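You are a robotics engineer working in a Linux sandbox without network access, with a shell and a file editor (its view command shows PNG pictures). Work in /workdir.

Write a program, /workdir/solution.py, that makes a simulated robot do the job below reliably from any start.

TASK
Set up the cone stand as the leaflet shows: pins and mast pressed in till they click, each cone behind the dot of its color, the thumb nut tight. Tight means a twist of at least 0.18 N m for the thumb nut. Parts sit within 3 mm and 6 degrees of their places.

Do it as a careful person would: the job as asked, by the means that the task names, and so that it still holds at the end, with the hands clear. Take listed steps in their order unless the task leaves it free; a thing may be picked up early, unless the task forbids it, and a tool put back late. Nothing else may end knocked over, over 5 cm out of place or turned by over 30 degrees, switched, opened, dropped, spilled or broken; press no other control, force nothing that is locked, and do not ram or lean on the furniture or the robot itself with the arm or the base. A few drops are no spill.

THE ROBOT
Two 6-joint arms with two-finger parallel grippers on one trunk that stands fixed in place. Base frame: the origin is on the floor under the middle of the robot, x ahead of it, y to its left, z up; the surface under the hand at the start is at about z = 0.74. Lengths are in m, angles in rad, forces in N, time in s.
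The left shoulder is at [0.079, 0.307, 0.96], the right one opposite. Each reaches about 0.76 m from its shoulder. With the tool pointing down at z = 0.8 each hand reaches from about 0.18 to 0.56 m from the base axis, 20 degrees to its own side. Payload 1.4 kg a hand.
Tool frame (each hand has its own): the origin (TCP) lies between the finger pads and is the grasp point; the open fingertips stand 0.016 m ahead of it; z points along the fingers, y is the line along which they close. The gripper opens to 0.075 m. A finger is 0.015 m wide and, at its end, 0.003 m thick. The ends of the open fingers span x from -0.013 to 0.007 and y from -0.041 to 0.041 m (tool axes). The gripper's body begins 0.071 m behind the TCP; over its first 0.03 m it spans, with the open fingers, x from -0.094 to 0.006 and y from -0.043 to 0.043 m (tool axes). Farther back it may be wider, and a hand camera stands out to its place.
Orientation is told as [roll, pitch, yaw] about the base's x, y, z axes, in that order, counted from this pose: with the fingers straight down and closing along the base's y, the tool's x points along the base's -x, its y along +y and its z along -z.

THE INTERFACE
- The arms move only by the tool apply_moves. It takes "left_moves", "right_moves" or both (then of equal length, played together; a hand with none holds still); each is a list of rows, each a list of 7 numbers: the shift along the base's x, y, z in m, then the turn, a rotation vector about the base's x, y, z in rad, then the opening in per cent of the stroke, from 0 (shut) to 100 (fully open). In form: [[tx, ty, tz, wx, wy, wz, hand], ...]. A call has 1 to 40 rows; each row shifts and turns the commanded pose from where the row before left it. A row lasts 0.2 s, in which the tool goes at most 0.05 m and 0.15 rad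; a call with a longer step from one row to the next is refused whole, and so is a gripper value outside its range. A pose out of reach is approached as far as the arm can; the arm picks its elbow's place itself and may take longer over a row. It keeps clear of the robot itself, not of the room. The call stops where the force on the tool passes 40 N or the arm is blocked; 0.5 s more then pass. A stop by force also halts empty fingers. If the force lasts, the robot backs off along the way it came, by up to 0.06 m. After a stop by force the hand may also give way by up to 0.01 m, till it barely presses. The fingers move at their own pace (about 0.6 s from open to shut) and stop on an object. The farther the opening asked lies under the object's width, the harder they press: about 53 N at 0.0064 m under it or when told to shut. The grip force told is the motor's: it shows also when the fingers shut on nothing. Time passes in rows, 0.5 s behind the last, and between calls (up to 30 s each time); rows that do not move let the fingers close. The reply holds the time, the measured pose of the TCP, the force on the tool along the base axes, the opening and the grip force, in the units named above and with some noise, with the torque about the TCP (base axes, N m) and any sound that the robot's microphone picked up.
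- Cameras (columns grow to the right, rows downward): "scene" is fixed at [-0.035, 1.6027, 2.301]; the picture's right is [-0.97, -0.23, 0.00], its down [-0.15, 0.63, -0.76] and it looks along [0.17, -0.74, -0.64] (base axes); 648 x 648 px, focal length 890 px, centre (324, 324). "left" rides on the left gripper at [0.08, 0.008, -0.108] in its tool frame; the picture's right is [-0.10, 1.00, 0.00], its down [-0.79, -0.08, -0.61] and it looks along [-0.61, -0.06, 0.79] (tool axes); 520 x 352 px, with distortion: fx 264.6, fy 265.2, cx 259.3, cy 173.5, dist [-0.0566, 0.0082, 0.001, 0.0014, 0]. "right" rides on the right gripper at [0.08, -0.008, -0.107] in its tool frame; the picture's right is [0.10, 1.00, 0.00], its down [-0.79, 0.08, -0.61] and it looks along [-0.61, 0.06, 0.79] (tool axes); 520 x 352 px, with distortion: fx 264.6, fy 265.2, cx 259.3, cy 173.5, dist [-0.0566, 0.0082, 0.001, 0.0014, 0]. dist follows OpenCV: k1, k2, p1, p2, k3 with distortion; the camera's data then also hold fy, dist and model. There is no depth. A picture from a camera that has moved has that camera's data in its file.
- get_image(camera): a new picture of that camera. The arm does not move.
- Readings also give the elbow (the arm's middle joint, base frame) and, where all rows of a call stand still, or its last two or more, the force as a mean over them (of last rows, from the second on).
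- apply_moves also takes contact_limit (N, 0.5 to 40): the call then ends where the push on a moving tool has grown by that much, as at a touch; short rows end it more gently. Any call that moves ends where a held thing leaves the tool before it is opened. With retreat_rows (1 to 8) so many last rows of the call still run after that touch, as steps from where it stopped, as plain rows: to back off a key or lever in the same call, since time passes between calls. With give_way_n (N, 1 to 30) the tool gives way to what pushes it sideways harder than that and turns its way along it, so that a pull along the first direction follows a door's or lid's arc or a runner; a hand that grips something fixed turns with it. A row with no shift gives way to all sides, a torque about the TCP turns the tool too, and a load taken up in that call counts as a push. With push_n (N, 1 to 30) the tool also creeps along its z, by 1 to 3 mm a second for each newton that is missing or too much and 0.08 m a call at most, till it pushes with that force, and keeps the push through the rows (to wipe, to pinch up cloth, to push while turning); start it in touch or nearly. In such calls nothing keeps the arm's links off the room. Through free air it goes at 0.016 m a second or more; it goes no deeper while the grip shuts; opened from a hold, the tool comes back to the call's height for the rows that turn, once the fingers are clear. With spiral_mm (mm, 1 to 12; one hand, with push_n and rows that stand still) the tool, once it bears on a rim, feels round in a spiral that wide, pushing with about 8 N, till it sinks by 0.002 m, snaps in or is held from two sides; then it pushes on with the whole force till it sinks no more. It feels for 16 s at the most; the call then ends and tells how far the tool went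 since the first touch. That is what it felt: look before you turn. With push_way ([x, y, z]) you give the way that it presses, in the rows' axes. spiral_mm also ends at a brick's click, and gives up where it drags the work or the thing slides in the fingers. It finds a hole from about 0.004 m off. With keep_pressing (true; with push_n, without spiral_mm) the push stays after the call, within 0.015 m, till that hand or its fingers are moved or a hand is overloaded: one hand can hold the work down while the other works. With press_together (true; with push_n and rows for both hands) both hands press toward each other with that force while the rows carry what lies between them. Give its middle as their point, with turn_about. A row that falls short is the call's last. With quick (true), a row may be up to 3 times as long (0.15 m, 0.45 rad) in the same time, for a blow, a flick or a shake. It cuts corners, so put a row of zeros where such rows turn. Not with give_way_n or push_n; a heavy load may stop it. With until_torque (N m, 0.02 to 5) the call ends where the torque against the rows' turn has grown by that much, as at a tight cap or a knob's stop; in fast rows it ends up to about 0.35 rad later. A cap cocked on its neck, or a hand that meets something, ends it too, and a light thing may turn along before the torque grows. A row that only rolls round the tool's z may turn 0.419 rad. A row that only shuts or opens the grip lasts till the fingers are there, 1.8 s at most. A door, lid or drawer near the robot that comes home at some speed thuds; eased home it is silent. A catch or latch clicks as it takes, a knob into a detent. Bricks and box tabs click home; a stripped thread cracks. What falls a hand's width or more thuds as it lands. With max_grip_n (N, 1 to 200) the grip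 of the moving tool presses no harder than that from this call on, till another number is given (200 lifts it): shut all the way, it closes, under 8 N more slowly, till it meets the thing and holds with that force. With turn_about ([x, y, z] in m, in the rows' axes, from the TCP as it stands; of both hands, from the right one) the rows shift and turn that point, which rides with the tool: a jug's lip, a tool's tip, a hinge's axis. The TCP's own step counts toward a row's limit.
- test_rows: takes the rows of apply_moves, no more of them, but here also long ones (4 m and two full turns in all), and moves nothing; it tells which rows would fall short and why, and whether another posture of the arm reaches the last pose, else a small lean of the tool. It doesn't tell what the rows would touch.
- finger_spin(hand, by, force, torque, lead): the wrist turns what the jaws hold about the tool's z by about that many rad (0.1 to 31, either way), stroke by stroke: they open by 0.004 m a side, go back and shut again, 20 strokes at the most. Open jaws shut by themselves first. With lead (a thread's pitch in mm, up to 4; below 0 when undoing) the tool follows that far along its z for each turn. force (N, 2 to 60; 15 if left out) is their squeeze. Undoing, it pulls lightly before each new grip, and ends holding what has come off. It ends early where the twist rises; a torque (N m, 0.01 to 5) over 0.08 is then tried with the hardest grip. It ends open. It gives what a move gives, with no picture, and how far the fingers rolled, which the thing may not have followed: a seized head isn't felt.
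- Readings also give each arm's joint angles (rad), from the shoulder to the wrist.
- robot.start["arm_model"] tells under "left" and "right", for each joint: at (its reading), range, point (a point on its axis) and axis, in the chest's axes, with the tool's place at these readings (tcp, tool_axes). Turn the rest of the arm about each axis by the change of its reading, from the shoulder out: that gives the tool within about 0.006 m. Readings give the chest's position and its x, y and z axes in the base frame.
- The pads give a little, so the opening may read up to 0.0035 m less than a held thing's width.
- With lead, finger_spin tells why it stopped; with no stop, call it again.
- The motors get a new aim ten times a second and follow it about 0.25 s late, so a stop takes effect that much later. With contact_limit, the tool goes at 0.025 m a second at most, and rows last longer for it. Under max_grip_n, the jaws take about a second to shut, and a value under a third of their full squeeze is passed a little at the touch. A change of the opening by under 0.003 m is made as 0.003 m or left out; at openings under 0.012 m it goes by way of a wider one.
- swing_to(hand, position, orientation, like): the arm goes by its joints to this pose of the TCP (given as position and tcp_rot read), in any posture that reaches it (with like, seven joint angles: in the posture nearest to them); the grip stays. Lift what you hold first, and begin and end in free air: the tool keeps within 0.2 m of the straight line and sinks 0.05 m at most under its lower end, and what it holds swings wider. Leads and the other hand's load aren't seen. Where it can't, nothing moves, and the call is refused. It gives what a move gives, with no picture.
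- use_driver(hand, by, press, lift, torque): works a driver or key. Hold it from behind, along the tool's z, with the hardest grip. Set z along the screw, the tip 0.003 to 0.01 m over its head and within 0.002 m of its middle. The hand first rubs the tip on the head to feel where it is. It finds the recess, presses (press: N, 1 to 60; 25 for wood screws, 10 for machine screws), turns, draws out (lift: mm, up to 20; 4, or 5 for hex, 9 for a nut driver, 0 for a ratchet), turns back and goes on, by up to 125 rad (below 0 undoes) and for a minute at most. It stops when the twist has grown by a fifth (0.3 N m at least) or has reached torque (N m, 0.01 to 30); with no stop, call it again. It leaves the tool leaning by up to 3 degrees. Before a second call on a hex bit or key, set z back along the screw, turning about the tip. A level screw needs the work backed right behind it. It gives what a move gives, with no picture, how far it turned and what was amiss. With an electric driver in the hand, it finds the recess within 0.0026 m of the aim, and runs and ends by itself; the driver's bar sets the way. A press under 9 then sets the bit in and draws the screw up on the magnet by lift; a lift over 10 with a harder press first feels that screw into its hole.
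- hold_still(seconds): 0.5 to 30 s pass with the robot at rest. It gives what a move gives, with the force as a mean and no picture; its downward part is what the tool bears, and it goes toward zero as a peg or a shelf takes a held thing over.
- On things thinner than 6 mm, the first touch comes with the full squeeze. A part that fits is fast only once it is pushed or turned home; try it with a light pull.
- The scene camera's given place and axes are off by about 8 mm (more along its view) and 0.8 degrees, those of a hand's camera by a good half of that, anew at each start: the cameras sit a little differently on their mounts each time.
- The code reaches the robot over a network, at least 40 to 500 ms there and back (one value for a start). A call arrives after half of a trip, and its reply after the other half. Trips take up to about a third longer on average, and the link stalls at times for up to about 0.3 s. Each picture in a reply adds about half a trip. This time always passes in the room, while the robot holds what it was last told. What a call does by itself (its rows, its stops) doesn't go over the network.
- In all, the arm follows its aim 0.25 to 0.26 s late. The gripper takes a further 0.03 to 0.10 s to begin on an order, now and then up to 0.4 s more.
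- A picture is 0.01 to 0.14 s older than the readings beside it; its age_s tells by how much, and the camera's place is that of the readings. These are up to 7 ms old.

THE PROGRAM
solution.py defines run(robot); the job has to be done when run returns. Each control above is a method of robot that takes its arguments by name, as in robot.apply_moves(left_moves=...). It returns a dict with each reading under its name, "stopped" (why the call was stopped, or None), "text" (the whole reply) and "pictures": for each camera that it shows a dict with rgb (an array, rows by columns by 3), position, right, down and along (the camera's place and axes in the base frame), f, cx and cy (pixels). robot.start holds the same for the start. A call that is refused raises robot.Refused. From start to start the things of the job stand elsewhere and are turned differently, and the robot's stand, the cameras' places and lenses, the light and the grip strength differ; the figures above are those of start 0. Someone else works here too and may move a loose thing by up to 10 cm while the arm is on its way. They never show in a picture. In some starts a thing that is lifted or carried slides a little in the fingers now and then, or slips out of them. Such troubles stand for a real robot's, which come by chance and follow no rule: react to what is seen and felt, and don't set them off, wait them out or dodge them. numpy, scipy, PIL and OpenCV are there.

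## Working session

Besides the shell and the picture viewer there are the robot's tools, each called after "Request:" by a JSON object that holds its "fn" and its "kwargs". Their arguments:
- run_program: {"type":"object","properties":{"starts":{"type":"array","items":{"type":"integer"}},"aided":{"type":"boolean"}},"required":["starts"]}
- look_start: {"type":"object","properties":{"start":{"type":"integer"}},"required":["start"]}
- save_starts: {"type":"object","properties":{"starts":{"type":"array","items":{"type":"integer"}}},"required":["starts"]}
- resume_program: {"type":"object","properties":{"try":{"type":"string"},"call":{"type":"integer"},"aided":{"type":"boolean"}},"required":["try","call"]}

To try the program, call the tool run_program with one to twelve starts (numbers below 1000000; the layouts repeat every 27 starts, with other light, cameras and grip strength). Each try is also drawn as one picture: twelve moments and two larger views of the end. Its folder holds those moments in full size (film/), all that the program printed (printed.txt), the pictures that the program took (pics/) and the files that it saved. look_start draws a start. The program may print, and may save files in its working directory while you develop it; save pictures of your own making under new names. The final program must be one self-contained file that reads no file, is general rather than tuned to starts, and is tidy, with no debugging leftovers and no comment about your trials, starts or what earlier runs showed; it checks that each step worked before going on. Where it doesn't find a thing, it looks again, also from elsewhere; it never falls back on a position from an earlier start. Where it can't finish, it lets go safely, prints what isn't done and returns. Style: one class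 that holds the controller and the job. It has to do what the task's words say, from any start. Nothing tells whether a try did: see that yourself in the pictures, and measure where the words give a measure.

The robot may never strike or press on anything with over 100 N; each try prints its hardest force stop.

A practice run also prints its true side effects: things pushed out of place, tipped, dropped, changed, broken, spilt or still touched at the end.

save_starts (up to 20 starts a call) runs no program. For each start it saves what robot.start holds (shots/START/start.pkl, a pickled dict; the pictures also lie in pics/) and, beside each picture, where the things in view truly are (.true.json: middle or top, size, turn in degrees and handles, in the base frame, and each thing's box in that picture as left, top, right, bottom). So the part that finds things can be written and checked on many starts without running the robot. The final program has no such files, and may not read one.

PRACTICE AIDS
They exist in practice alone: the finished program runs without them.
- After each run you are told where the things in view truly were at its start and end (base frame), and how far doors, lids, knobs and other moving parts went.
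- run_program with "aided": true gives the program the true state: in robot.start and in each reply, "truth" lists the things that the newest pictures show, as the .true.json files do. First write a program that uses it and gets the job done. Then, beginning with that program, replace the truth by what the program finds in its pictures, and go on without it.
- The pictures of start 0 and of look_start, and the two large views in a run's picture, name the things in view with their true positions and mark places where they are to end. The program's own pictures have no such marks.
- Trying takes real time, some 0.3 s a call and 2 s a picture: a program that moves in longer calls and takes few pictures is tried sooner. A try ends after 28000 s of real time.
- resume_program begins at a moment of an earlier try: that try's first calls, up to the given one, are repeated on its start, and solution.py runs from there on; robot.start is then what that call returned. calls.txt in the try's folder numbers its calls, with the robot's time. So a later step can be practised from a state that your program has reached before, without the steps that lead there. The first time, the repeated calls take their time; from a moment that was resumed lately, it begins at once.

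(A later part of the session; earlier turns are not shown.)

```bash
cd /workdir; cat src/b_vis.py; cat ed.py mk.sh; cat t4.py; cat t6.py; cat sm.py; cat lg.sh
```

```text
# --------------------------------------------------------------------------------- pictures

def make_shot(picture, camera):
    """A picture with its lens, the camera's pose and the layers that the edge search uses."""
    rgb = np.ascontiguousarray(picture['rgb'])
    smooth = cv2.GaussianBlur(rgb.astype(np.float32), (0, 0), 0.8)
    logs = cv2.GaussianBlur(np.log(smooth + 15), (0, 0), 1.0)
    return Record(rgb=rgb, smooth=smooth, camera=camera, hidden=np.zeros(rgb.shape[:2], np.uint8),
                  slope_u=cv2.Sobel(logs, -1, 1, 0) / 8, slope_v=cv2.Sobel(logs, -1, 0, 1) / 8,
                  focal=np.array([picture['f'], picture.get('fy', picture['f'])]),
                  centre=np.array([picture['cx'], picture['cy']]),
                  lens=np.array(picture.get('dist', np.zeros(5)), float))


def project(shot, points):
    """Pixels of points; those far outside the view all land outside the picture."""
    local = carry(inverse(shot.camera), points)
    flat = np.clip(local[..., :2] / np.maximum(local[..., 2:], 1e-3), -1.6, 1.6)
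    x, y = flat[..., 0], flat[..., 1]
    k1, k2, p1, p2, k3 = shot.lens
    r = x * x + y * y
    gain = 1 + r * (k1 + r * (k2 + r * k3))
    bent = np.stack([x * gain + 2 * p1 * x * y + p2 * (r + 2 * x * x),
                     y * gain + 2 * p2 * x * y + p1 * (r + 2 * y * y)], -1)
    return bent * shot.focal + shot.centre


def rays(shot, pixels):
    matrix = np.array([[shot.focal[0], 0, shot.centre[0]], [0, shot.focal[1], shot.centre[1]],
                       [0, 0, 1]])
    flat = cv2.undistortPoints(np.reshape(pixels, (-1, 1, 2)).astype(float), matrix, shot.lens)
    return np.c_[flat[:, 0], np.ones(len(flat))] @ shot.camera[:3, :3].T


def on_level(shot, pixels, height):
    """Where the rays of pixels meet a level plane."""
    way, eye = rays(shot, pixels), place_of(shot.camera)
    return eye + way * (height - eye[2]) / np.minimum(way[:, 2:], -1e-3)


def sample(layer, pixels):
    grid = np.float32(pixels).reshape(-1, pixels.shape[-2], 2)
    values = cv2.remap(layer, grid, None, cv2.INTER_LINEAR)
    return values.reshape(pixels.shape[:-1] + layer.shape[2:])


def in_view(shot, pixels, hidden=None):
    hidden = shot.hidden if hidden is None else hidden
    size = np.array(hidden.shape[::-1])
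    index = np.clip(np.round(pixels), 0, size - 1).astype(int)
    inside = ((pixels > 3) & (pixels < size - 4)).all(-1)
    return inside & (hidden[index[..., 1], index[..., 0]] == 0)


def cover(mask, shot, points, border=2):
    """Marks the convex hull of points in a mask."""
    hull = cv2.convexHull(np.int32(np.round(project(shot, points))))
    cv2.fillConvexPoly(mask, hull, 1)
    cv2.polylines(mask, [hull], True, 1, 2 * border + 1)


# An outline is an array of rows (point, tangent, shade).  Seen from the camera, it runs
# counterclockwise round what it bounds; shade is 1 where that is darker than its surround,
# -1 where it is lighter and 0 where it may be either.

def line(start, end, count, shade=0):
    start, end = np.array(start, float), np.array(end, float)
    steps = (np.arange(count)[:, None] + 1) / (count + 1)
    return np.c_[start + steps * (end - start), np.tile([*unit(end - start), shade], (count, 1))]


def arc(centre, radius, count, shade=0, middle=0.0, half=math.pi):
    angles = middle + half * (2 * np.arange(count) + 1 - count) / count
    out = np.c_[np.cos(angles), np.sin(angles), np.zeros(count)]
    return np.c_[centre + radius * out, np.cross(UP, out), np.full(count, shade)]


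def frame_lines(centre, half_x, half_y, counts, shade=0):
    corners = centre + np.array([[1, -1, 0], [1, 1, 0], [-1, 1, 0], [-1, -1, 0]]) * (half_x, half_y, 0)
    return np.vstack([line(corners[i], corners[(i + 1) % 4], counts[i % 2], shade) for i in range(4)])


def trace(shot, frame, outline):
    """Points, pixels, outward normals and shades of an outline at a pose."""
    rows = outline(carry(inverse(frame), place_of(shot.camera)))
    points = carry(frame, rows[:, :3])
    pixels = project(shot, points)
    along = unit(project(shot, points + 1e-4 * rows[:, 3:6] @ frame[:3, :3].T) - pixels)
    return points, pixels, np.c_[-along[:, 1], along[:, 0]], rows[:, 6]


def edge_strength(shot, pixels, normals, shades):
    """0 to 1: how clearly an edge of the right direction and shade lies at each pixel."""
    du, dv = sample(shot.slope_u, pixels), sample(shot.slope_v, pixels)
    across = du * normals[:, :1] + dv * normals[:, 1:]
    along = dv * normals[:, :1] - du * normals[:, 1:]
    right_way = across.sum(-1) * shades >= 0
    return np.clip((norm(across) - 0.7 * norm(along)) * right_way / 0.08, 0, 1)


def best_shift(views, frames, outline, offsets):
    """The pose, among all shifted by the offsets, whose outline lies best on edges in the views."""
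    def scores(frame, shot, hidden):
        points, _, normals, shades = trace(shot, frame, outline)
        pixels = project(shot, points + offsets[:, None])
        seen = in_view(shot, pixels, hidden)
        return (edge_strength(shot, pixels, normals, shades) * seen).sum(1) / (
            0.7 * seen.sum(1) + 0.3 * seen.sum(1).max() + 1)

    table = np.array([sum(scores(frame, *view) for view in views) for frame in frames])
    row, column = np.unravel_index(table.argmax(), table.shape)
    return pose(offsets[column]) @ frames[row]


def grid(step, *reaches):
    axes = [np.arange(-round(reach / step), round(reach / step) + 1) * step for reach in reaches]
    return np.stack(np.meshgrid(*axes), -1).reshape(-1, len(reaches))


def find_edges(shot, pixels, normals, shades, reach):
    """Offset along each normal of the strongest edge within reach, and its contrast."""
    steps = np.arange(-reach - 1, reach + 1.01, 0.5)
    profile = sample(shot.smooth, pixels[:, None] + steps[:, None] * normals[:, None])
    rise = profile[:, 2:] - profile[:, :-2]
    height = norm(rise) * (rise.sum(-1) * shades[:, None] >= 0)
    steps = steps[1:-1]
    peak = (height[:, 1:-1] >= height[:, :-2]) & (height[:, 1:-1] >= height[:, 2:])
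    best = (peak * height[:, 1:-1] / (1 + (steps[1:-1] / reach) ** 2)).argmax(1)
    rows = np.arange(len(pixels))
    before, top, after = height[rows, best], height[rows, best + 1], height[rows, best + 2]
    offsets = steps[best + 1] + 0.25 * (before - after) / np.minimum(before - 2 * top + after, -1e-6)
    found = peak[rows, best]
    return np.where(found, offsets, 0), found * top / (profile[rows, best + 2].mean(-1) + 15)


def sighting(shot, hidden, outline, frame, lever=np.eye(6)):
    """An outline that should show at a pose in a shot; the lever turns the unknowns into its move."""
    return Record(shot=shot, hidden=hidden, outline=outline, frame=frame, lever=lever)


def adjust(sights, doubt, reaches=(5, 4, 3, 2, 2)):
    """Finds the unknowns that lay all sights' outlines on edges; doubt is their covariance before.

    Light and blur make things look a little wider or slimmer, so each sight's swell is fitted too.
    Returns the unknowns and their covariance.  Each sight is left with its fitted pose, the count of
    its points in view, and the number and the share of those that found an edge.
    """
    size = len(doubt)
    known = block_diag(np.linalg.inv(doubt), np.eye(len(sights)) / 0.6 ** 2)
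    state = np.zeros(len(known))

    def misses(k, extra=0.0):
        sight = sights[k]
        frame = sight.frame @ nudge(sight.lever @ state[:size] + extra)
        return ((project(sight.shot, carry(frame, sight.points)) - sight.goals) * sight.normals).sum(1) + state[size + k]

    for reach in reaches:
        for sight in sights:
            frame = sight.frame @ nudge(sight.lever @ state[:size])
            points, pixels, normals, shades = trace(sight.shot, frame, sight.outline)
            offsets, contrast = find_edges(sight.shot, pixels, normals, shades, reach)
            seen = in_view(sight.shot, pixels, sight.hidden)
            sight.points, sight.normals = carry(inverse(frame), points)[seen], normals[seen]
            sight.goals = (pixels + offsets[:, None] * normals)[seen]
            sight.trust = np.clip((contrast[seen] - 0.03) / 0.12, 0, 1)
        for _ in range(3):
            information, pull = known, known @ state
            for k, sight in enumerate(sights):
                miss = misses(k)
                slopes = np.zeros((len(state), len(miss)))
                slopes[:size] = sight.lever.T @ [(misses(k, 1e-5 * axis) - miss) / 1e-5 for axis in np.eye(6)]
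                slopes[size + k] = 1
                weighted = slopes * sight.trust / (1 + (3 * miss / reach) ** 2) ** 2 / (0.6 ** 2 + CORR * len(miss))
                information, pull = information + weighted @ slopes.T, pull + weighted @ miss
            state = state - np.linalg.solve(information, pull)
    for k, sight in enumerate(sights):
        sight.count, sight.hits = len(sight.trust), int(((abs(misses(k)) < 0.8) & (sight.trust > 0.15)).sum())
        sight.share, sight.frame = sight.hits / max(sight.count, 1), sight.frame @ nudge(sight.lever @ state[:size])
    return state[:size], np.linalg.inv(information)[:size, :size]


CORR = 0.0


def fit_outline(view, outline, start, doubt, reaches=(4, 3, 2, 2)):
    """Fits one outline in a view, which is a shot and the mask of what is hidden in it."""
    fit = sighting(*view, outline, start)
    fit.doubt = adjust([fit], doubt, reaches)[1]
    return fit


# ---------------------------------------------------------------------------------- gripper

# The open fingers' outline as the left camera sees it (mm, tool frame); the right is its mirror.
FINGER_CORNERS = np.array([
    (7.5, -66.3, -63.7), (7.0, -45.0, -11.6), (7.0, -40.2, 15.8), (6.0, -37.9, 16.3),
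    (-6.0, -37.4, 15.0), (-60.5, -39.7, -52.4), (-67.2, 41.2, -46.7), (-6.0, 37.4, 14.3),
    (5.6, 37.9, 16.9), (6.9, 40.2, 16.1), (7.2, 45.0, -11.9), (7.2, 62.4, -53.4),
    (8.5, 2.8, -64.3), (7.9, 27.5, -63.9)]) * MM
FINGER_EDGES = [(0, 1, 10), (1, 2, 6), (2, 3, 2), (3, 4, 3), (4, 5, 14), (6, 7, 14), (7, 8, 3),
                (8, 9, 2), (9, 10, 6), (10, 11, 10), (12, 13, 6)]
STROKE = 0.075


def finger_outline(side):
    corners = FINGER_CORNERS * (1, -side, 1)
    rows = np.vstack([line(corners[a], corners[b], count, 1) for a, b, count in FINGER_EDGES])
    rows[:, 3:6] *= side
    return lambda eye: rows


def gripper_pieces(opening):
    """Corners of convex pieces that together fill the gripper, in the tool frame."""
    tip = [(7, 0, 16.5), (7, 3, 16.5), (-6, 0, 15.5), (-6, 3, 15.5)]
    knee = [(7.5, 0, -12), (7.5, 8, -12), (-30, 0, -12), (-30, 5, -12)]
    root = [(8, 2, -53), (8, 28, -53), (8, 2, -75), (8, 30, -75), (-75, 2, -60), (-75, 30, -75)]
    pieces = [(np.array(piece) * MM + (0, opening / 2, 0)) * (1, s, 1)
              for piece in (tip + knee, knee + root) for s in (-1, 1)]
    wide = max(0.05, opening / 2 + 0.03)
    return pieces + [np.array([(x, y, z) for x in (0.009, -0.09) for y in (-wide, wide)
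                               for z in (-0.062, -0.1)])]


# ------------------------------------------------------------------------------------- base
# Its frame lies on the table under its middle; x points away from the row of dots.

BASE_HALF = (0.066, 0.146)
BASE_TOP, SOCKET_TOP = 0.021, 0.045
SLOTS = np.array([1.5, 0.5, -0.5, -1.5]) * 0.072
HOLES = np.array([(-0.016, y, BASE_TOP) for y in SLOTS])
DOTS = np.array([(-0.056, y, BASE_TOP) for y in SLOTS])
SOCKET = np.array([0.043, 0.0, SOCKET_TOP])
PLAIN = np.array([(x, y, BASE_TOP) for x in (-0.036, 0.005) for y in np.linspace(-0.13, 0.13, 9)])
BASE_EDGES = np.vstack([arc(hole, 4 * MM, 16, 1) for hole in HOLES]
                       + [arc(dot, 5.9 * MM, 20, 1) for dot in DOTS]
                       + [frame_lines(SOCKET, 6.3 * MM, 6.3 * MM, (5, 5), 1),
                          frame_lines(SOCKET, 14.9 * MM, 14.9 * MM, (6, 6)),
                          frame_lines(UP * BASE_TOP, *BASE_HALF, (30, 14))])
# How much red, green and blue a spot of each colour takes from the base's cream.
SPOTS = {'yellow': (0.05, 0.25, 0.97), 'green': (0.71, 0.37, 0.59), 'red': (0.2, 0.71, 0.68),
         'blue': (0.79, 0.59, 0.16), 'dark': (0.56, 0.57, 0.6)}


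def base_outline(eye):
    return BASE_EDGES


def base_marks(shot):
    """Small spots on a light ground: their pixels, places and colour names."""
    low = shot.smooth.min(2)
    marks = []
    for size in (15, 41):
        kernel = cv2.getStructuringElement(cv2.MORPH_RECT, (size, size))
        ground = cv2.morphologyEx(shot.smooth, cv2.MORPH_CLOSE, kernel)
        spots = np.uint8((low < 0.74 * ground.min(2)) & (shot.hidden == 0))
        count, labels, stats, middles = cv2.connectedComponentsWithStats(spots)
        for index in range(1, count):
            left, top, width, height, area = stats[index]
            if area < 6 or max(width, height) > 1.3 * size or area < 0.5 * width * height:
                continue
            place = on_level(shot, middles[index], TABLE + BASE_TOP)[0]
            depth = carry(inverse(shot.camera), place)[2]
            if not 4 * MM < max(width, height) * depth / shot.focal[0] < 22 * MM:
                continue
            u, v = np.round(middles[index]).astype(int)
            loss = unit(1 - shot.smooth[v, u] / (ground[v, u] + 1))
            name = min(SPOTS, key=lambda key: norm(loss - SPOTS[key]))
            if all(norm(mark.pixel - middles[index]) > 3 for mark in marks):
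                marks.append(Record(pixel=middles[index], place=place, colour=name))
    return marks


def find_base(shot, colours=None):
    """The base's rough pose and its dots' colours from left to right, or None.

    With the colours known, two dots are enough; without them all four have to show.
    """
    marks = base_marks(shot)
    dots = [mark for mark in marks if mark.colour != 'dark']
    if len(dots) < 2:
        return None
    places = np.array([complex(*mark.place[:2]) for mark in marks])
    model = np.array([complex(*point[:2]) for point in (*DOTS, *HOLES)])
    best = None
    for one in dots:
        for other in dots:
            slots = (0, 3) if colours is None else [colours.index(m.colour) for m in (one, other)]
            if slots[0] >= slots[1]:
                continue
            start, end = complex(*one.place[:2]), complex(*other.place[:2])
            factor = (end - start) / (model[slots[1]] - model[slots[0]])
            if not 0.8 < abs(factor) < 1.25 or abs(np.angle(factor)) > 60 * DEG:
                continue
            apart = abs((start + factor * (model - model[slots[0]]))[:, None] - places)
            match = [marks[row.argmin()] if row.min() < 8 * MM else None for row in apart]
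            names = [mark and mark.colour for mark in match[:4]]
            if colours is None and set(names) != set(SPOTS) - {'dark'}:
                continue
            names = colours or names
            pairs = [(point, mark.pixel) for point, mark, name
                     in zip((*DOTS, *HOLES), match, names + ['dark'] * 4) if mark and mark.colour == name]
            if best is None or len(pairs) > len(best[0]):
                middle = start - factor * model[slots[0]]
                best = pairs, shift(middle.real, middle.imag, TABLE) @ spin(np.angle(factor)), names
    if best is None:
        return None
    pairs, start, names = best
    points, pixels = map(np.array, zip(*pairs))
    frame, known = start, np.linalg.inv(spread(0.05, 0.05, 0.01, 0.04, 0.04, 0.3))
    for _ in range(6):
        miss = (project(shot, carry(frame, points)) - pixels).ravel()
        slopes = np.array([(project(shot, carry(frame @ nudge(1e-5 * axis), points)) - pixels).ravel()
                           - miss for axis in np.eye(6)]) / 1e-5
        frame = frame @ nudge(-np.linalg.solve(known + slopes @ slopes.T,
                                               slopes @ miss + known @ gap(start, frame)))
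    return Record(frame=frame, colours=names, marks=len(pairs))

import re
def sub(path, old, new):
    t=open(path).read(); assert t.count(old)==1, (t.count(old), old[:60]); open(path,'w').write(t.replace(old,new))
def method(path, name, new):
    """replace a def (method or function) up to the next def/comment at the same indentation"""
    t=open(path).read(); m=re.search(r'^( *)(@staticmethod\n *)?def '+name+r'\(', t, re.M); ind=m.group(1)
    e=re.compile(r'\n\n+(?= {0,%d}\S)'%len(ind)).search(t, m.end()); end=e.start() if e else len(t.rstrip('\n'))
    if not new: end=e.end()
    open(path,'w').write(t[:m.start()]+new.strip('\n')+t[end:])
A,B,C,D,E_,F,G=['src/'+n+'.py' for n in 'a_geo b_vis c_parts d_ctl e_see f_plan g_job'.split()]
#!/bin/bash
cd /workdir; cat src/[a-z]_*.py "$@" > solution.py; python3 -m py_compile solution.py
from off import *
def seq(s):
    out=[]
    def do(kind):
        o=[]
        while s.places(kind):
            parts=[p for p in s.parts if p.kind==kind and not p.done]
            if not parts: break
            places=s.places(kind)[:len(parts)] if kind!='cone' else s.places(kind)
            plan=s.next_plan(parts,places);p=plan.part
            tag=lambda plan:f'{plan.hand.name[0]}{plan.way.lean/DEG:.0f}'+('r'*(plan.way.roll!=0))+f':{plan.ease*10:.0f}'
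            if plan.ease<.2 and hasattr(s,'spare') and p not in moved:
                moved.append(p)
                try: sp=s.spare_plan(p,[q for q in places if q.colour==p.colour]);s.put(p,sp.place.seat);o.append('>'+tag(sp));continue
                except RuntimeError: pass
            o.append(tag(plan) if plan.ease>0 else 'XX')
            p.parent,p.seat,p.done=plan.place.parent,plan.place.seat,True;s.put(p,place_frame(plan.place))
        out.append(kind[0].upper()+' '+' '.join(o))
    moved=[]
    if hasattr(s,'spare'):
        def take(plan): out.append(f'clear {plan.part.kind} {plan.hand.name[0]}{plan.way.lean/DEG:.0f}:{plan.ease*10:.0f}')
        def deliver(part,place): s.put(part,place.seat);out.append(str((place_of(place.seat)*1000).round()))
        def grasp(plan): out.append(f'pull {plan.part.kind} {plan.hand.name[0]}{plan.way.lean/DEG:.0f}:{plan.ease*10:.0f}');raise StopIteration
        def pull(goal):
            try: ConeStand.pull_base(s,goal)
            except StopIteration: pass
            s.put(s.base,goal);out.append(f'{goal[0,3]:.3f}')
        s.take,s.deliver,s.grasp,s.pull_base=take,deliver,grasp,pull
        try: s.bring_base_near()
        except RuntimeError as e: out.append(str(e))
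    for k in ORDER: do(k)
    return ' '.join(out)
if __name__=='__main__':
  for k in eval(sys.argv[1]):
    if os.path.exists(f'v/sv_start{k}.pkl'): s=load_sv(k);s.spare=True
    else: s=true_stand(k)
    t=time.time();x=s.base.frame[0,3]
    print(k,f'{x:.3f},{s.base.frame[1,3]:.2f}',seq(s),f'{time.time()-t:.0f}s',flush=True)
from off import *
import t4
for k in eval(sys.argv[1]):
    s=load_sv(k) if os.path.exists(f'v/sv_start{k}.pkl') else true_stand(k)
    if s.base.frame[0,3]>.44: s.put(s.base,shift(.41-s.base.frame[0,3])@s.base.frame)
    for h in s.hands: h.opening=.075
    out=[]
    for kind in ORDER:
        while s.places(kind):
            parts=[p for p in s.parts if p.kind==kind and not p.done]
            if not parts: break
            places=s.places(kind)[:len(parts)] if kind!='cone' else s.places(kind)
            plan=s.next_plan(parts,places);p=plan.part
            if plan.ease>0:
                h=plan.hand;p.grip=inverse(s.grasp_pose(p,plan.way))@p.frame;p.hand=h;h.load=p;q0=h.q;h.opening=GRIPS[kind].width
                e=s.settings(h,p,p.grip,plan.place);a=max(e,key=e.get)*DEG;seated=place_frame(plan.place)@spin(a)@inverse(p.grip)
                try:
                    h.q=s.joints_for(h,shift(z=plan.place.entry+.012)@seated);t=time.time()
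                    o=s.lookouts(p,plan.place,seated);w=s.other(h);tg=carry(place_frame(plan.place),UP*plan.place.entry)
                    def d(v): return f'{norm(v)*100:.0f}/{math.degrees(math.atan2(v[1],-v[0])):.0f}/{math.degrees(math.asin(v[2]/norm(v))):.0f}'
                    out.append(f'{kind[0]}{h.name[0]} own {d(carry(seated,place_of(h.mount))-tg)} '+' '.join(d(place_of(t@w.mount)-tg) for t in o)+f' {time.time()-t:.1f}s;')
                except RuntimeError: out.append('unreach')
                p.hand=h.load=None;h.q=q0;h.opening=.075
            p.parent,p.seat,p.done=plan.place.parent,plan.place.seat,True;s.put(p,place_frame(plan.place))
    print(k,*out,flush=True)
import sys,re,glob
# one line per delivery: strokes, measures, presses; troubles in full
for run in sorted(sum([glob.glob(f'runs/{a}') for a in sys.argv[1:]],[]),key=lambda r:(r[5:8],int(r.split('start')[1]))):
    print('==',run[5:]);cur=None;out=[]
    def flush():
        global cur
        if cur: out.append(f"{cur['k']}@{cur['n']}:m{cur['m']}p{cur['p']}"+(f"w{cur['w']}" if cur['w'] else '')+cur['e'])
        cur=None
    lastpress=False
    for l in open(run+'/log.txt'):
        m=re.match(r'\[(\d+) t(\d+)\] *(.*)',l)
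        if not m: continue
        n,t,x=m.groups()
        if x.startswith('GRASP'): flush();w=x.split();cur=dict(k=w[1][:4]+('L' if 'left' in w else 'R')+w[w.index('lean')+1],n=n,m=0,p=0,w=0,e='')
        elif x.startswith('DELIVER') and not cur: cur=dict(k='+'+x.split()[1][:4],n=n,m=0,p=0,w=0,e='')
        if x.startswith('DELIVER') and 'None' in x: cur['e']+='>ground'
        if cur and x.startswith('measure'): cur['m']+=1;cur['p']+=lastpress
        if cur and x.startswith('swing'): cur['w']+=1
        if not x.startswith(('wide','fit','>>')): lastpress=x.startswith('press')
        if x.startswith(('TROUBLE','CRASH')) and 'Stop()' not in x: flush();out.append(f"\n   !{n} t{t} "+re.sub(r"RuntimeError|'|; the commanded pose is now the measured one|:\d+",'',x[8:])[:170]+'\n  ')
        if x.startswith('>>') and 'heard' in x and 'snap' not in x: out.append(f'<{n} {x[3:40]}>')
    flush();print('  ',' '.join(out),'end t',t)
lg () 
{ 
    awk -v a=$2 -v b=$3 '{n=substr($1,2)+0} n>=a&&n<=b' runs/$1/log.txt | grep -v -e stroke | cut -c1-${4:-190}
}
```

```bash
cd /workdir; grep -rh "stops so far" runs/*/printed.txt runs/*/log.txt 2>/dev/null | sort | uniq -c | head; grep -rh ">>" runs/02[2-4]*/log.txt | sed 's/^\[[0-9]* t[0-9]*\] *//' | sed 's/[0-9.-]\+/N/g' | cut -c1-220 | sort | uniq -c | sort -rn | head -30; python3 sm.py '024_*' | cut -c1-400
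```

```text
      1    [49 t108] stops so far: 1, the hardest at 40 N | stopped in row 1 (left hand): the force on the tool passed its limit at 40 N (the readings are from after the stop); the commanded pose is now the measured one
      1 [183 t336]    >> stops so far: 1 | stopped in row 3 (left hand): the arm was blocked; the commanded pose is now the measured one
      1 [184 t338]    >> stops so far: 1
      1 [185 t338]    >> stops so far: 1
      1 [186 t343]    >> stops so far: 1
      1 [187 t344]    >> stops so far: 1
      1 [188 t347]    >> stops so far: 1
      1 [189 t352]    >> stops so far: 1
      1 [190 t356]    >> stops so far: 1
      1 [192 t360]    >> stops so far: 1
     42 >> heard: snap
     33 >> stops so far: N
      7 >> stopped in row N (left hand): the arm was blocked; the commanded pose is now the measured one
      3 >> heard: thud
      3 >> heard: pop
      2 >> stops so far: N | stopped in row N (left hand): the arm was blocked; the commanded pose is now the measured one
      1 >> stopped in row N (right hand): the force on the tool passed its limit at N N (the readings are from after the stop); the commanded pose is now the measured one
      1 >> stopped in row N (right hand): the arm was blocked; the commanded pose is now the measured one
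      1 >> stopped in row N (left hand): the force on the tool passed its limit at N N (the readings are from after the stop); the commanded pose is now the measured one
      1 >> left hand out of reach, approached as far as the arm can: row N (row N: the arm is stretched; short by N m and N rad)
      1 >> heard: snap | stopped in row N (left hand): the force on the tool passed its limit at N N (the readings are from after the stop); the commanded pose is now the measured one
== 024_start0
   sockR10@65:m0p0 pinL25@83:m6p1 pinL25@131:m9p2 pinL25@194:m5p1 pinR32@235:m20p7 holdL20@331:m4p1 holdL12@362:m5p1 holdR12@398:m4p1 holdR35@428:m0p0 
   !439 t650 (the fingers did not close on the holder) [fit_next, take, grasp, grasp]
   holdR35@447:m4p1 coneR15@478:m5p1 coneR15@512:m4p1 coneR15@541:m5p1 coneR15@575:m1p0 
   !591 t911 (the base does not show where it was) [fit_next, deliver, deliver, measure, measure]
   +cone@598:m1p0 
   !607 t945 (the base does not show where it was) [fit_next, deliver, deliver, line_up, measure, measure]
   +cone@615:m0p0 
   !620 t978 (the base does not show where it was) [fit_next, deliver, deliver, measure, measure]
   +cone@627:m0p0 
   !632 t1006 (the base does not show where it was) [fit_next, deliver, deliver, measure, measure]
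   end t 1006
== 024_start1
   sockR20@65:m0p0 
   !79 t151 (the right arm was stopped: stopped in row 5 (right hand): the arm was blocked) [fit_next, bring_base_near, pull_base, pull_base, drag, bear, follow, send]
   sockR10@87:m0p0 pinL38@107:m9p2 
   !158 t276 (the left arm was stopped: stopped in row 3 (left hand): the arm was blocked) [fit_next, deliver, deliver, press_home, press, press, bear, follow, send]
   +pin@166:m4p1 pinL38@195:m5p1 
   !230 t407 (the left arm was stopped: stopped in row 3 (left hand): the arm was blocked) [fit_next, deliver, deliver, press_home, press, press, bear, follow, send]
   +pin@238:m5p1 
   !267 t479 (the left arm was stopped: stopped in row 3 (left hand): the arm was blocked) [fit_next, deliver, deliver, press_home, press, press, bear, follow, send]
   +pin@275:m5p1 
   !306 t556 (the left arm was stopped: stopped in row 3 (left hand): the arm was blocked) [fit_next, deliver, deliver, press_home, press, press, bear, follow, send]
   end t 556
== 024_start2
   pinL25@65:m4p1 pinL25@97:m8p2 pinL25@146:m5p1 pinL25@184:m5p1 holdL20@221:m4p1 holdL12@251:m4p1 holdL12@283:m4p1 holdL12@314:m4p1 coneR42@345:m0p0 
   !349 t577 (the cone has been moved) [fit_next, take, grasp, grasp, sight, check_surroundings]
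   coneR42@361:m4p1 coneR30@389:m4p1 coneR23@419:m7p2 coneR15@468:m2p0 
   !487 t824 (the base does not show where it was) [fit_next, deliver, deliver, line_up, measure, measure]
   +cone@495:m6p2 mastL18@529:m4p1 barL23@569:m0p0 
   !577 t976 (there is no room to take the bar that way) [fit_next, take, grasp, grasp, sight]
   barL15@585:m4p0>ground barL30@612:m42p8 
   !900 t1563 (the bar does not show in the fingers) [fit_next, deliver, deliver, line_up, measure, measure]
   +bar@908:m29p8 end t 1901
== 024_start7
   sockR10@65:m0p0 pinL32@85:m4p1 pinL25@119:m5p1 pinL25@160:m4p1 pinR25@196:m4p1 holdL20@229:m4p1 holdL12@259:m0p0 
   !268 t458 (the fingers did not close on the holder) [fit_next, take, grasp, grasp]
   holdL12@276:m4p0 
   !307 t518 (the base does not show where it was) [fit_next, deliver, deliver, measure, measure]
   +hold@315:m3p0 
   !338 t575 (the base does not show where it was) [fit_next, deliver, deliver, measure, measure]
   +hold@346:m2p0 
   !362 t624 (the base does not show where it was) [fit_next, deliver, deliver, measure, measure]
   +hold@370:m2p0 
   !386 t671 (the base does not show where it was) [fit_next, deliver, deliver, measure, measure]
   end t 671
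== 024_start8
   pinL25@67:m4p1 pinL25@104:m5p1 
   !141 t254 (the left arm was stopped: stopped in row 3 (left hand): the force on the tool passed its limit at 40 N (the readings are from after the stop)) [fit_next, deliver, delive
   <147 heard: pop> +pin@149:m14p4 pinL25@224:m0p0 
   !228 t400 (the nut has been moved) [fit_next, take, grasp, grasp, sight, check_surroundings]
   pinL25@241:m1p0 
   !257 t449 (the base does not show where it was) [fit_next, deliver, deliver, measure, measure]
   +pin@264:m45p11 
   !469 t781 (the pin does not go in) [fit_next, deliver, deliver]
   +pin@477:m48p11 
   !707 t1156 (the pin does not go in) [fit_next, deliver, deliver]
   end t 1156
== 024_start10
   pinL25@65:m5p1 pinL25@102:m4p1 pinL25@139:m6p1 pinL25@186:m4p1 holdL12@221:m4p1 holdL12@252:m4p1 holdL12@283:m4p1 holdR3@315:m4p1 coneR30@349:m5p1 coneR15@386:m5p1 coneR15@420:m5p1 coneR15@452:m4p1 mastL25@483:m19p4 barR40@629:m29p7 
   !833 t1476 (the bar does not show in the fingers) [fit_next, deliver, deliver, measure, measure]
   +bar@841:m1p0 
   !848 t1520 ("a pose is out of the right arms reach") [fit_next, deliver, deliver, line_up, travel, joints_for]
   +bar@855:m3p0>ground <982 heard: thud> barL35@871:m15p3 nutL44@985:m0p0 
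   !989 t1812 (the nut is not where it was) [fit_next, take, grasp, grasp, sight]
   nutL44@1000:m1p0 
   !1015 t1858 (the bar does not show where it was) [fit_next, deliver, deliver, measure, measure]
   +nut@1022:m0p0 
   !1027 t1892 (the bar does not show where it was) [fit_next, deliver, deliver, measure, measure]
   end t 1892
== 024_start12
   holdL12@65:m3p0>ground sockL35@85:m0p0 pinL25@105:m4p1 pinL25@140:m5p1 pinL25@179:m7p2 pinL25@228:m8p2 holdL28@276:m4p1 holdL12@308:m4p1 holdL12@339:m4p1 holdL20@367:m5p1 coneR30@401:m4p1 coneR15@430:m4p1 coneR15@458:m4p1 coneR15@486:m4p1 mastL31@515:m24p8 
   !682 t1049 (the left arm was stopped: stopped in row 1 (left hand): the arm was blocked) [fit_next, deliver, deliver, press_home, press, press, bear, follow, send]
   <688 heard: pop> +mast@690:m28p11 
   !881 t1325 (the mast does not go in) [fit_next, deliver, deliver]
   +mast@889:m4p1 
   !927 t1403 (the left arm was stopped: stopped in row 3 (left hand): the arm was blocked) [fit_next, deliver, deliver, press_home, press, press, bear, follow, send]
   +mast@935:m6p2 
   !985 t1493 (the left arm was stopped: stopped in row 3 (left hand): the arm was blocked) [fit_next, deliver, deliver, press_home, press, press, bear, follow, send]
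   +mast@993:m8p2 barR15@1056:m0p0 
   !1067 t1620 (the fingers did not close on the bar) [fit_next, take, grasp, grasp]
   end t 1620
== 024_start13
   holdL28@69:m3p0>ground sockR41@88:m0p0 pinL32@112:m7p1 pinL25@159:m4p1 pinL25@193:m6p2 pinL25@235:m4p1 holdL20@266:m5p1 holdL12@299:m4p1 holdL12@330:m4p0 
   !359 t595 (the base does not show where it was) [fit_next, deliver, deliver, measure, measure]
   +hold@367:m2p0 
   !382 t641 (the base does not show where it was) [fit_next, deliver, deliver, measure, measure]
   +hold@390:m2p0 
   !406 t688 (the base does not show where it was) [fit_next, deliver, deliver, measure, measure]
   +hold@414:m2p0 
   !429 t734 (the base does not show where it was) [fit_next, deliver, deliver, measure, measure]
   +hold@437:m2p0 
   !454 t783 (the base does not show where it was) [fit_next, deliver, deliver, measure, measure]
   end t 783
== 024_start14
   <88 heard: thud> barR15@69:m3p0>ground 
   !90 t154 TypeError("NoneType object is not subscriptable") [fit_next, bring_base_near, balls_at, carry]
   
   !90 t154 aceback (most recent call last):
   end t 154
== 024_start16
   pinL25@65:m4p1 pinL25@103:m4p1 pinL25@136:m5p1 pinL25@175:m4p1 holdL12@211:m4p1 holdL28@240:m0p0 
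   !250 t468 (the fingers did not close on the holder) [fit_next, take, grasp, grasp]
   holdL28@258:m5p1 holdR46@292:m5p1 holdL46@329:m3p0 
   !356 t671 (the base does not show where it was) [fit_next, deliver, deliver, measure, measure]
   +hold@364:m2p0 
   !379 t725 (the base does not show where it was) [fit_next, deliver, deliver, measure, measure]
   +hold@387:m3p1 coneR30@410:m4p1 coneR23@442:m6p1 coneR15@479:m5p1 coneR15@512:m4p1 <607 heard: pop> <608 heard: thud> mastL25@544:m8p2 
   !609 t1139 (the left arm was stopped: out of reach) [fit_next, deliver, deliver, release, slide, follow, send]
   
   !617 t1159 ValueError(max() iterable argument is empty) [fit_next, next_plan]
   end t 1159
```

```bash
cd /workdir; . lg.sh; lg 024_start16 590 612 170; echo; lg 024_start12 670 690 170; echo; lg 024_start1 148 160 170; echo; lg 024_start8 130 148 170; echo; lg 024_start1 70 104 170
```

```text
[595 t1118] measure mast [0, 1, 0] [0.89, 0.92] grip [-0.1  0.5 -1.8 -0.   0.  -0.1]
[595 t1118]     at [ 0.5  1.1 23.5] ERR [-0.6 -0.1 -6.5] tilt 0.1/0
[596 t1121]   press 0 w0.0 aim 15.5 at [-1.1 -1.8 15.9] rot [-0.1  0.  -0.2] F [ 5.1 -5.  -0.2]
[597 t1122]   press 0 w0.0 aim 2.0 at [0.8 0.1 1.1] rot [-0.1 -0.1  0.1] F [10.2 -8.5  1.1]
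[601 t1125] measure mast [1, 0, 0] [0.87, 0.99] grip [0.9 1.3 1.1 0.1 0.1 0. ]
[601 t1125]     at [0.5 2.3 1. ] ERR [ 0.8  2.  -5. ] tilt 0.2/0
[602 t1128]   press 9 w0.0 aim 0.0 at [-4.3  1.7 -7. ] rot [0.3 0.7 0.4] F [-3.   2.8  4. ]
[603 t1129]   press 15 w0.0 aim -8.0 at [-4.   0.6 -8. ] rot [-0.1  0.4 -0.1] F [ 5.  -3.5 16.3]
[604 t1131]   press 20 w0.0 aim -9.0 at [ -4.7   1.3 -10.5] rot [ 0.4  1.  -0.2] F [-2.   1.7 19.6]
[605 t1132]   press 25 w0.0 aim -11.5 at [ -7.8   4.4 -13.1] rot [0.4 1.1 0. ] F [ 1.6 -0.7 23.4]
[606 t1134]    >> heard: snap
[606 t1134]   press 30 w0.0 aim -14.1 at [-10.6   4.1 -20.4] rot [ 0.8  1.9 -0.3] F [-3.6  2.4 27.7]
[607 t1136]    >> heard: pop
[607 t1136]   press 0 w0.0 aim -1.0 at [109.8 -65.5 108.6] rot [-10.9 -17.7   0.2] F [-8.1  6.  -6.8]
[608 t1137]    >> heard: thud
[609 t1139]    >> left hand out of reach, approached as far as the arm can: row 3 (row 3: the arm is stretched; short by 0.008 m and 0.017 rad)
[609 t1139] TROUBLE RuntimeError('the left arm was stopped: out of reach') ['fit_next:1906', 'deliver:2054', 'deliver:1686', 'release:1791', 'slide:977', 'follow:968', 's
[609 t1139] recover

[670 t1036]   press 0 w0.0 aim 20.0 at [ 1.   0.9 22.9] rot [ 0.  -0.2 -0. ] F [ 4.7 -3.9  2.8]
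[671 t1037]   press 0 w0.0 aim 14.9 at [ 0.2  2.4 12.1] rot [0.2 0.2 0.1] F [-7.7  6.2 -2.4]
[672 t1039]   press 0 w0.0 aim 2.0 at [0.6 1.6 1.7] rot [ 0.2  0.1 -0.1] F [-0.2 -0.3  0.5]
[676 t1041] measure mast [1, 0, 0] [0.98, 0.87] grip [ 1.   0.   0.2  0.  -0.1  0.1]
[676 t1041]     at [1.3 2.  2.2] ERR [1.1 1.8 0.2] tilt 0.2/0
[677 t1043]   press 9 w0.0 aim 1.2 at [-1.1  2.  -0.5] rot [ 0.7  0.1 -0.2] F [-3.5  3.3  8.1]
[678 t1044]   press 15 w0.0 aim -1.5 at [-0.6  4.9 -1.2] rot [ 0.9  0.  -0. ] F [ 3.6 -3.5 14.7]
[679 t1046]   press 20 w0.0 aim -2.2 at [-3.9  8.9 -4. ] rot [ 1.5  0.4 -0.2] F [ 0.5 -0.3 21.6]
[680 t1047]   press 25 w0.0 aim -5.0 at [-6.  11.9 -9.3] rot [ 2.4  0.7 -0.3] F [ 3.  -4.6 28. ]
[681 t1048]    >> heard: snap
[681 t1048]   press 30 w0.0 aim -10.3 at [ -3.6  13.7 -10.5] rot [ 2.6  0.1 -0.3] F [ 3.6 -4.7 32.5]
[682 t1049]    >> stopped in row 1 (left hand): the arm was blocked; the commanded pose is now the measured one
[682 t1049]   press 0 w0.0 aim -1.0 at [ 4.2  3.6 -1.1] rot [ 0.9 -1.3 -0.3] F [-0.8  0.2  2.8]
[682 t1049] TROUBLE RuntimeError('the left arm was stopped: stopped in row 1 (left hand): the arm was blocked; the commanded pose is now the measured one') ['fit_next:190
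[682 t1049] recover
[688 t1066]    >> heard: pop
[690 t1070] DELIVER mast base [455.7 126.7 761. ] yaw 10.9 tilt 0.0

[149 t263] measure pin [1, 1] [0.87, 0.86] grip [-0.2 -0.5 -0.9  0.   0.2  0. ]
[149 t263]     at [-0.7  0.1 12.2] ERR [ 0.4  0.1 -0.8] tilt 0.4/1
[150 t265]   press 0 w0.0 aim 4.2 at [-0.1 -1.   8.4] rot [ 0.   0.  -0.2] F [ 0.2 -2.9  4.7]
[151 t267]   press 2 w0.8 aim 1.0 at [ 0.4 -0.6  6.7] rot [-0.6 -0.1  0.5] F [-4.4  6.5  4.2]
[152 t269]   press 3 w1.6 aim 1.0 at [-1.9 -1.   4.8] rot [ 0.8  0.2 -0.3] F [-3.5  6.   5.8]
[153 t271]   press 4 w2.4 aim 1.0 at [-0.4 -0.1  2.9] rot [-0.7  0.2  0.7] F [ 2.3 -3.3  6.2]
[155 t271] measure pin [1, 1] [0.88, 0.88] grip [ 1.1  0.2  1.5 -0.1 -0.4 -0. ]
[155 t271]     at [ 0.3 -1.   4.5] ERR [ 0.7 -0.3 -1.5] tilt 0.9/1
[156 t273]   press 9 w0.0 aim 3.5 at [-2.8 -1.4  3. ] rot [ 0.4  0.3 -0.5] F [0.7 0.1 9.5]
[157 t275]   press 15 w0.0 aim 2.0 at [-1.2  3.2 -0.6] rot [0.1 0.8 0.4] F [-5.8  4.6 14.6]
[158 t276]    >> stopped in row 3 (left hand): the arm was blocked; the commanded pose is now the measured one
[158 t276]   press 20 w0.0 aim -1.6 at [ 0.4 -2.4  4. ] rot [-0.  -0.5 -0.3] F [ 0.3 -1.3  2.4]
[158 t276] TROUBLE RuntimeError('the left arm was stopped: stopped in row 3 (left hand): the arm was blocked; the commanded pose is now the measured one') ['fit_next:1906
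[158 t276] recover

[130 t239] measure pin [1, 1] [0.89, 0.86] grip [ 0.3  0.2 -0.2 -0.1  0.4 -0.1]
[130 t239]     at [ 0.3 -0.9 14. ] ERR [ 0.7 -1.3  0. ] tilt 0.4/1
[131 t241]   press 0 w0.0 aim 6.0 at [ 0.9 -0.1  8.3] rot [-0.2  0.1  0.3] F [ 0.7 -1.2  3.4]
[132 t242]   press 0 w0.0 aim 1.0 at [-0.2 -1.2  7.6] rot [-0.1 -0.   0. ] F [ 1.4 -1.2  6.8]
[133 t244]   press 2 w0.8 aim 1.0 at [1.5 0.1 7. ] rot [ 0.  -0.1  0.3] F [-1.9  0.7  7.3]
[134 t246]   press 3 w1.6 aim 1.0 at [ 0.2 -1.2  5. ] rot [ 0.2 -0.3 -0.3] F [-1.3  1.4  6.8]
[135 t248]   press 4 w2.4 aim 1.0 at [ 1.  -0.1  4.7] rot [-0.1 -0.2  0.7] F [ 1.4 -2.4  8.4]
[137 t248] measure pin [1, 1] [0.91, 1.0] grip [ 0.3 -0.6  0.6 -0.1 -0.2 -0.1]
[137 t248]     at [ 0.5 -0.8  5.3] ERR [ 0.7 -0.6  0.3] tilt 0.5/0
[138 t250]   press 9 w0.0 aim 4.3 at [-0.6 -0.7  4.4] rot [-0.   0.3  0.1] F [0.4 0.4 9.1]
[139 t252]   press 15 w0.0 aim 3.4 at [-0.4  1.4  2.8] rot [0.1 0.3 0. ] F [-1.1  0.1 14.1]
[140 t253]   press 20 w0.0 aim 1.8 at [-1.3  3.3 -0.1] rot [0.  0.8 0.1] F [-2.9  0.4 22.3]
[141 t254]    >> heard: snap | stopped in row 3 (left hand): the force on the tool passed its limit at 40 N (the readings are from after the stop); the commanded pose is 
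[141 t254]   press 25 w0.0 aim -1.1 at [-0.3 -1.8  0.6] rot [-0.1 -0.3 -0. ] F [1.7 0.8 1.8]
[141 t254] TROUBLE RuntimeError('the left arm was stopped: stopped in row 3 (left hand): the force on the tool passed its limit at 40 N (the readings are from after the s
[141 t254] recover
[147 t271]    >> heard: pop

[75 t144]   shut 29.9
[76 t146]     drag 6 rest 89.7 moved 7.2 [-77.6  -1.5  27.9   0.   -3.7  -0.1] [15.1  2.1 -1.4]
[77 t147]     drag 9 rest 82.5 moved 10.3 [-67.8  -1.4  24.8   0.1  -3.1  -0.2] [14.1  2.3  0.4]
[78 t149]     drag 11 rest 72.2 moved 14.2 [-54.1  -1.2  20.9   0.1  -2.1  -0.4] [15.4  1.7  1. ]
[79 t151]    >> stopped in row 5 (right hand): the arm was blocked; the commanded pose is now the measured one
[79 t151] TROUBLE RuntimeError('the right arm was stopped: stopped in row 5 (right hand): the arm was blocked; the commanded pose is now the measured one') ['fit_next:189
[79 t151] recover
[87 t165] PULL [ 450.1 -147.1  740. ] yaw 2.2 tilt 0.0 -> [ 405.  -147.1  740. ] yaw 2.2 tilt 0.0
[87 t165] GRASP socket  right az 0 lean 10 follow 1 roll 0 ease 0.99 [ 493.  -145.4  761. ] yaw 2.2 tilt 0.0
[98 t183]   shut 29.9
[99 t185]     drag 6 rest 45.1 moved 4.6 [-39.6  -2.1   7.6   0.3  -4.2   0. ] [16.1  2.4 -0.1]
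[100 t186]     drag 9 rest 40.4 moved 12.0 [-27.6  -1.5   6.8   0.2  -3.2  -0.1] [10.4 -0.1 -0.6]
[101 t188]     drag 11 rest 28.5 moved 16.9 [-11.   -1.    3.8   0.2  -2.3  -0.3] [15.8  1.1  0. ]
[102 t190]     drag 12 rest 11.6 moved 11.6 [ 0.6 -1.1  2.7  0.3 -0.8 -0. ] [16.3  1.  -0.2]
```

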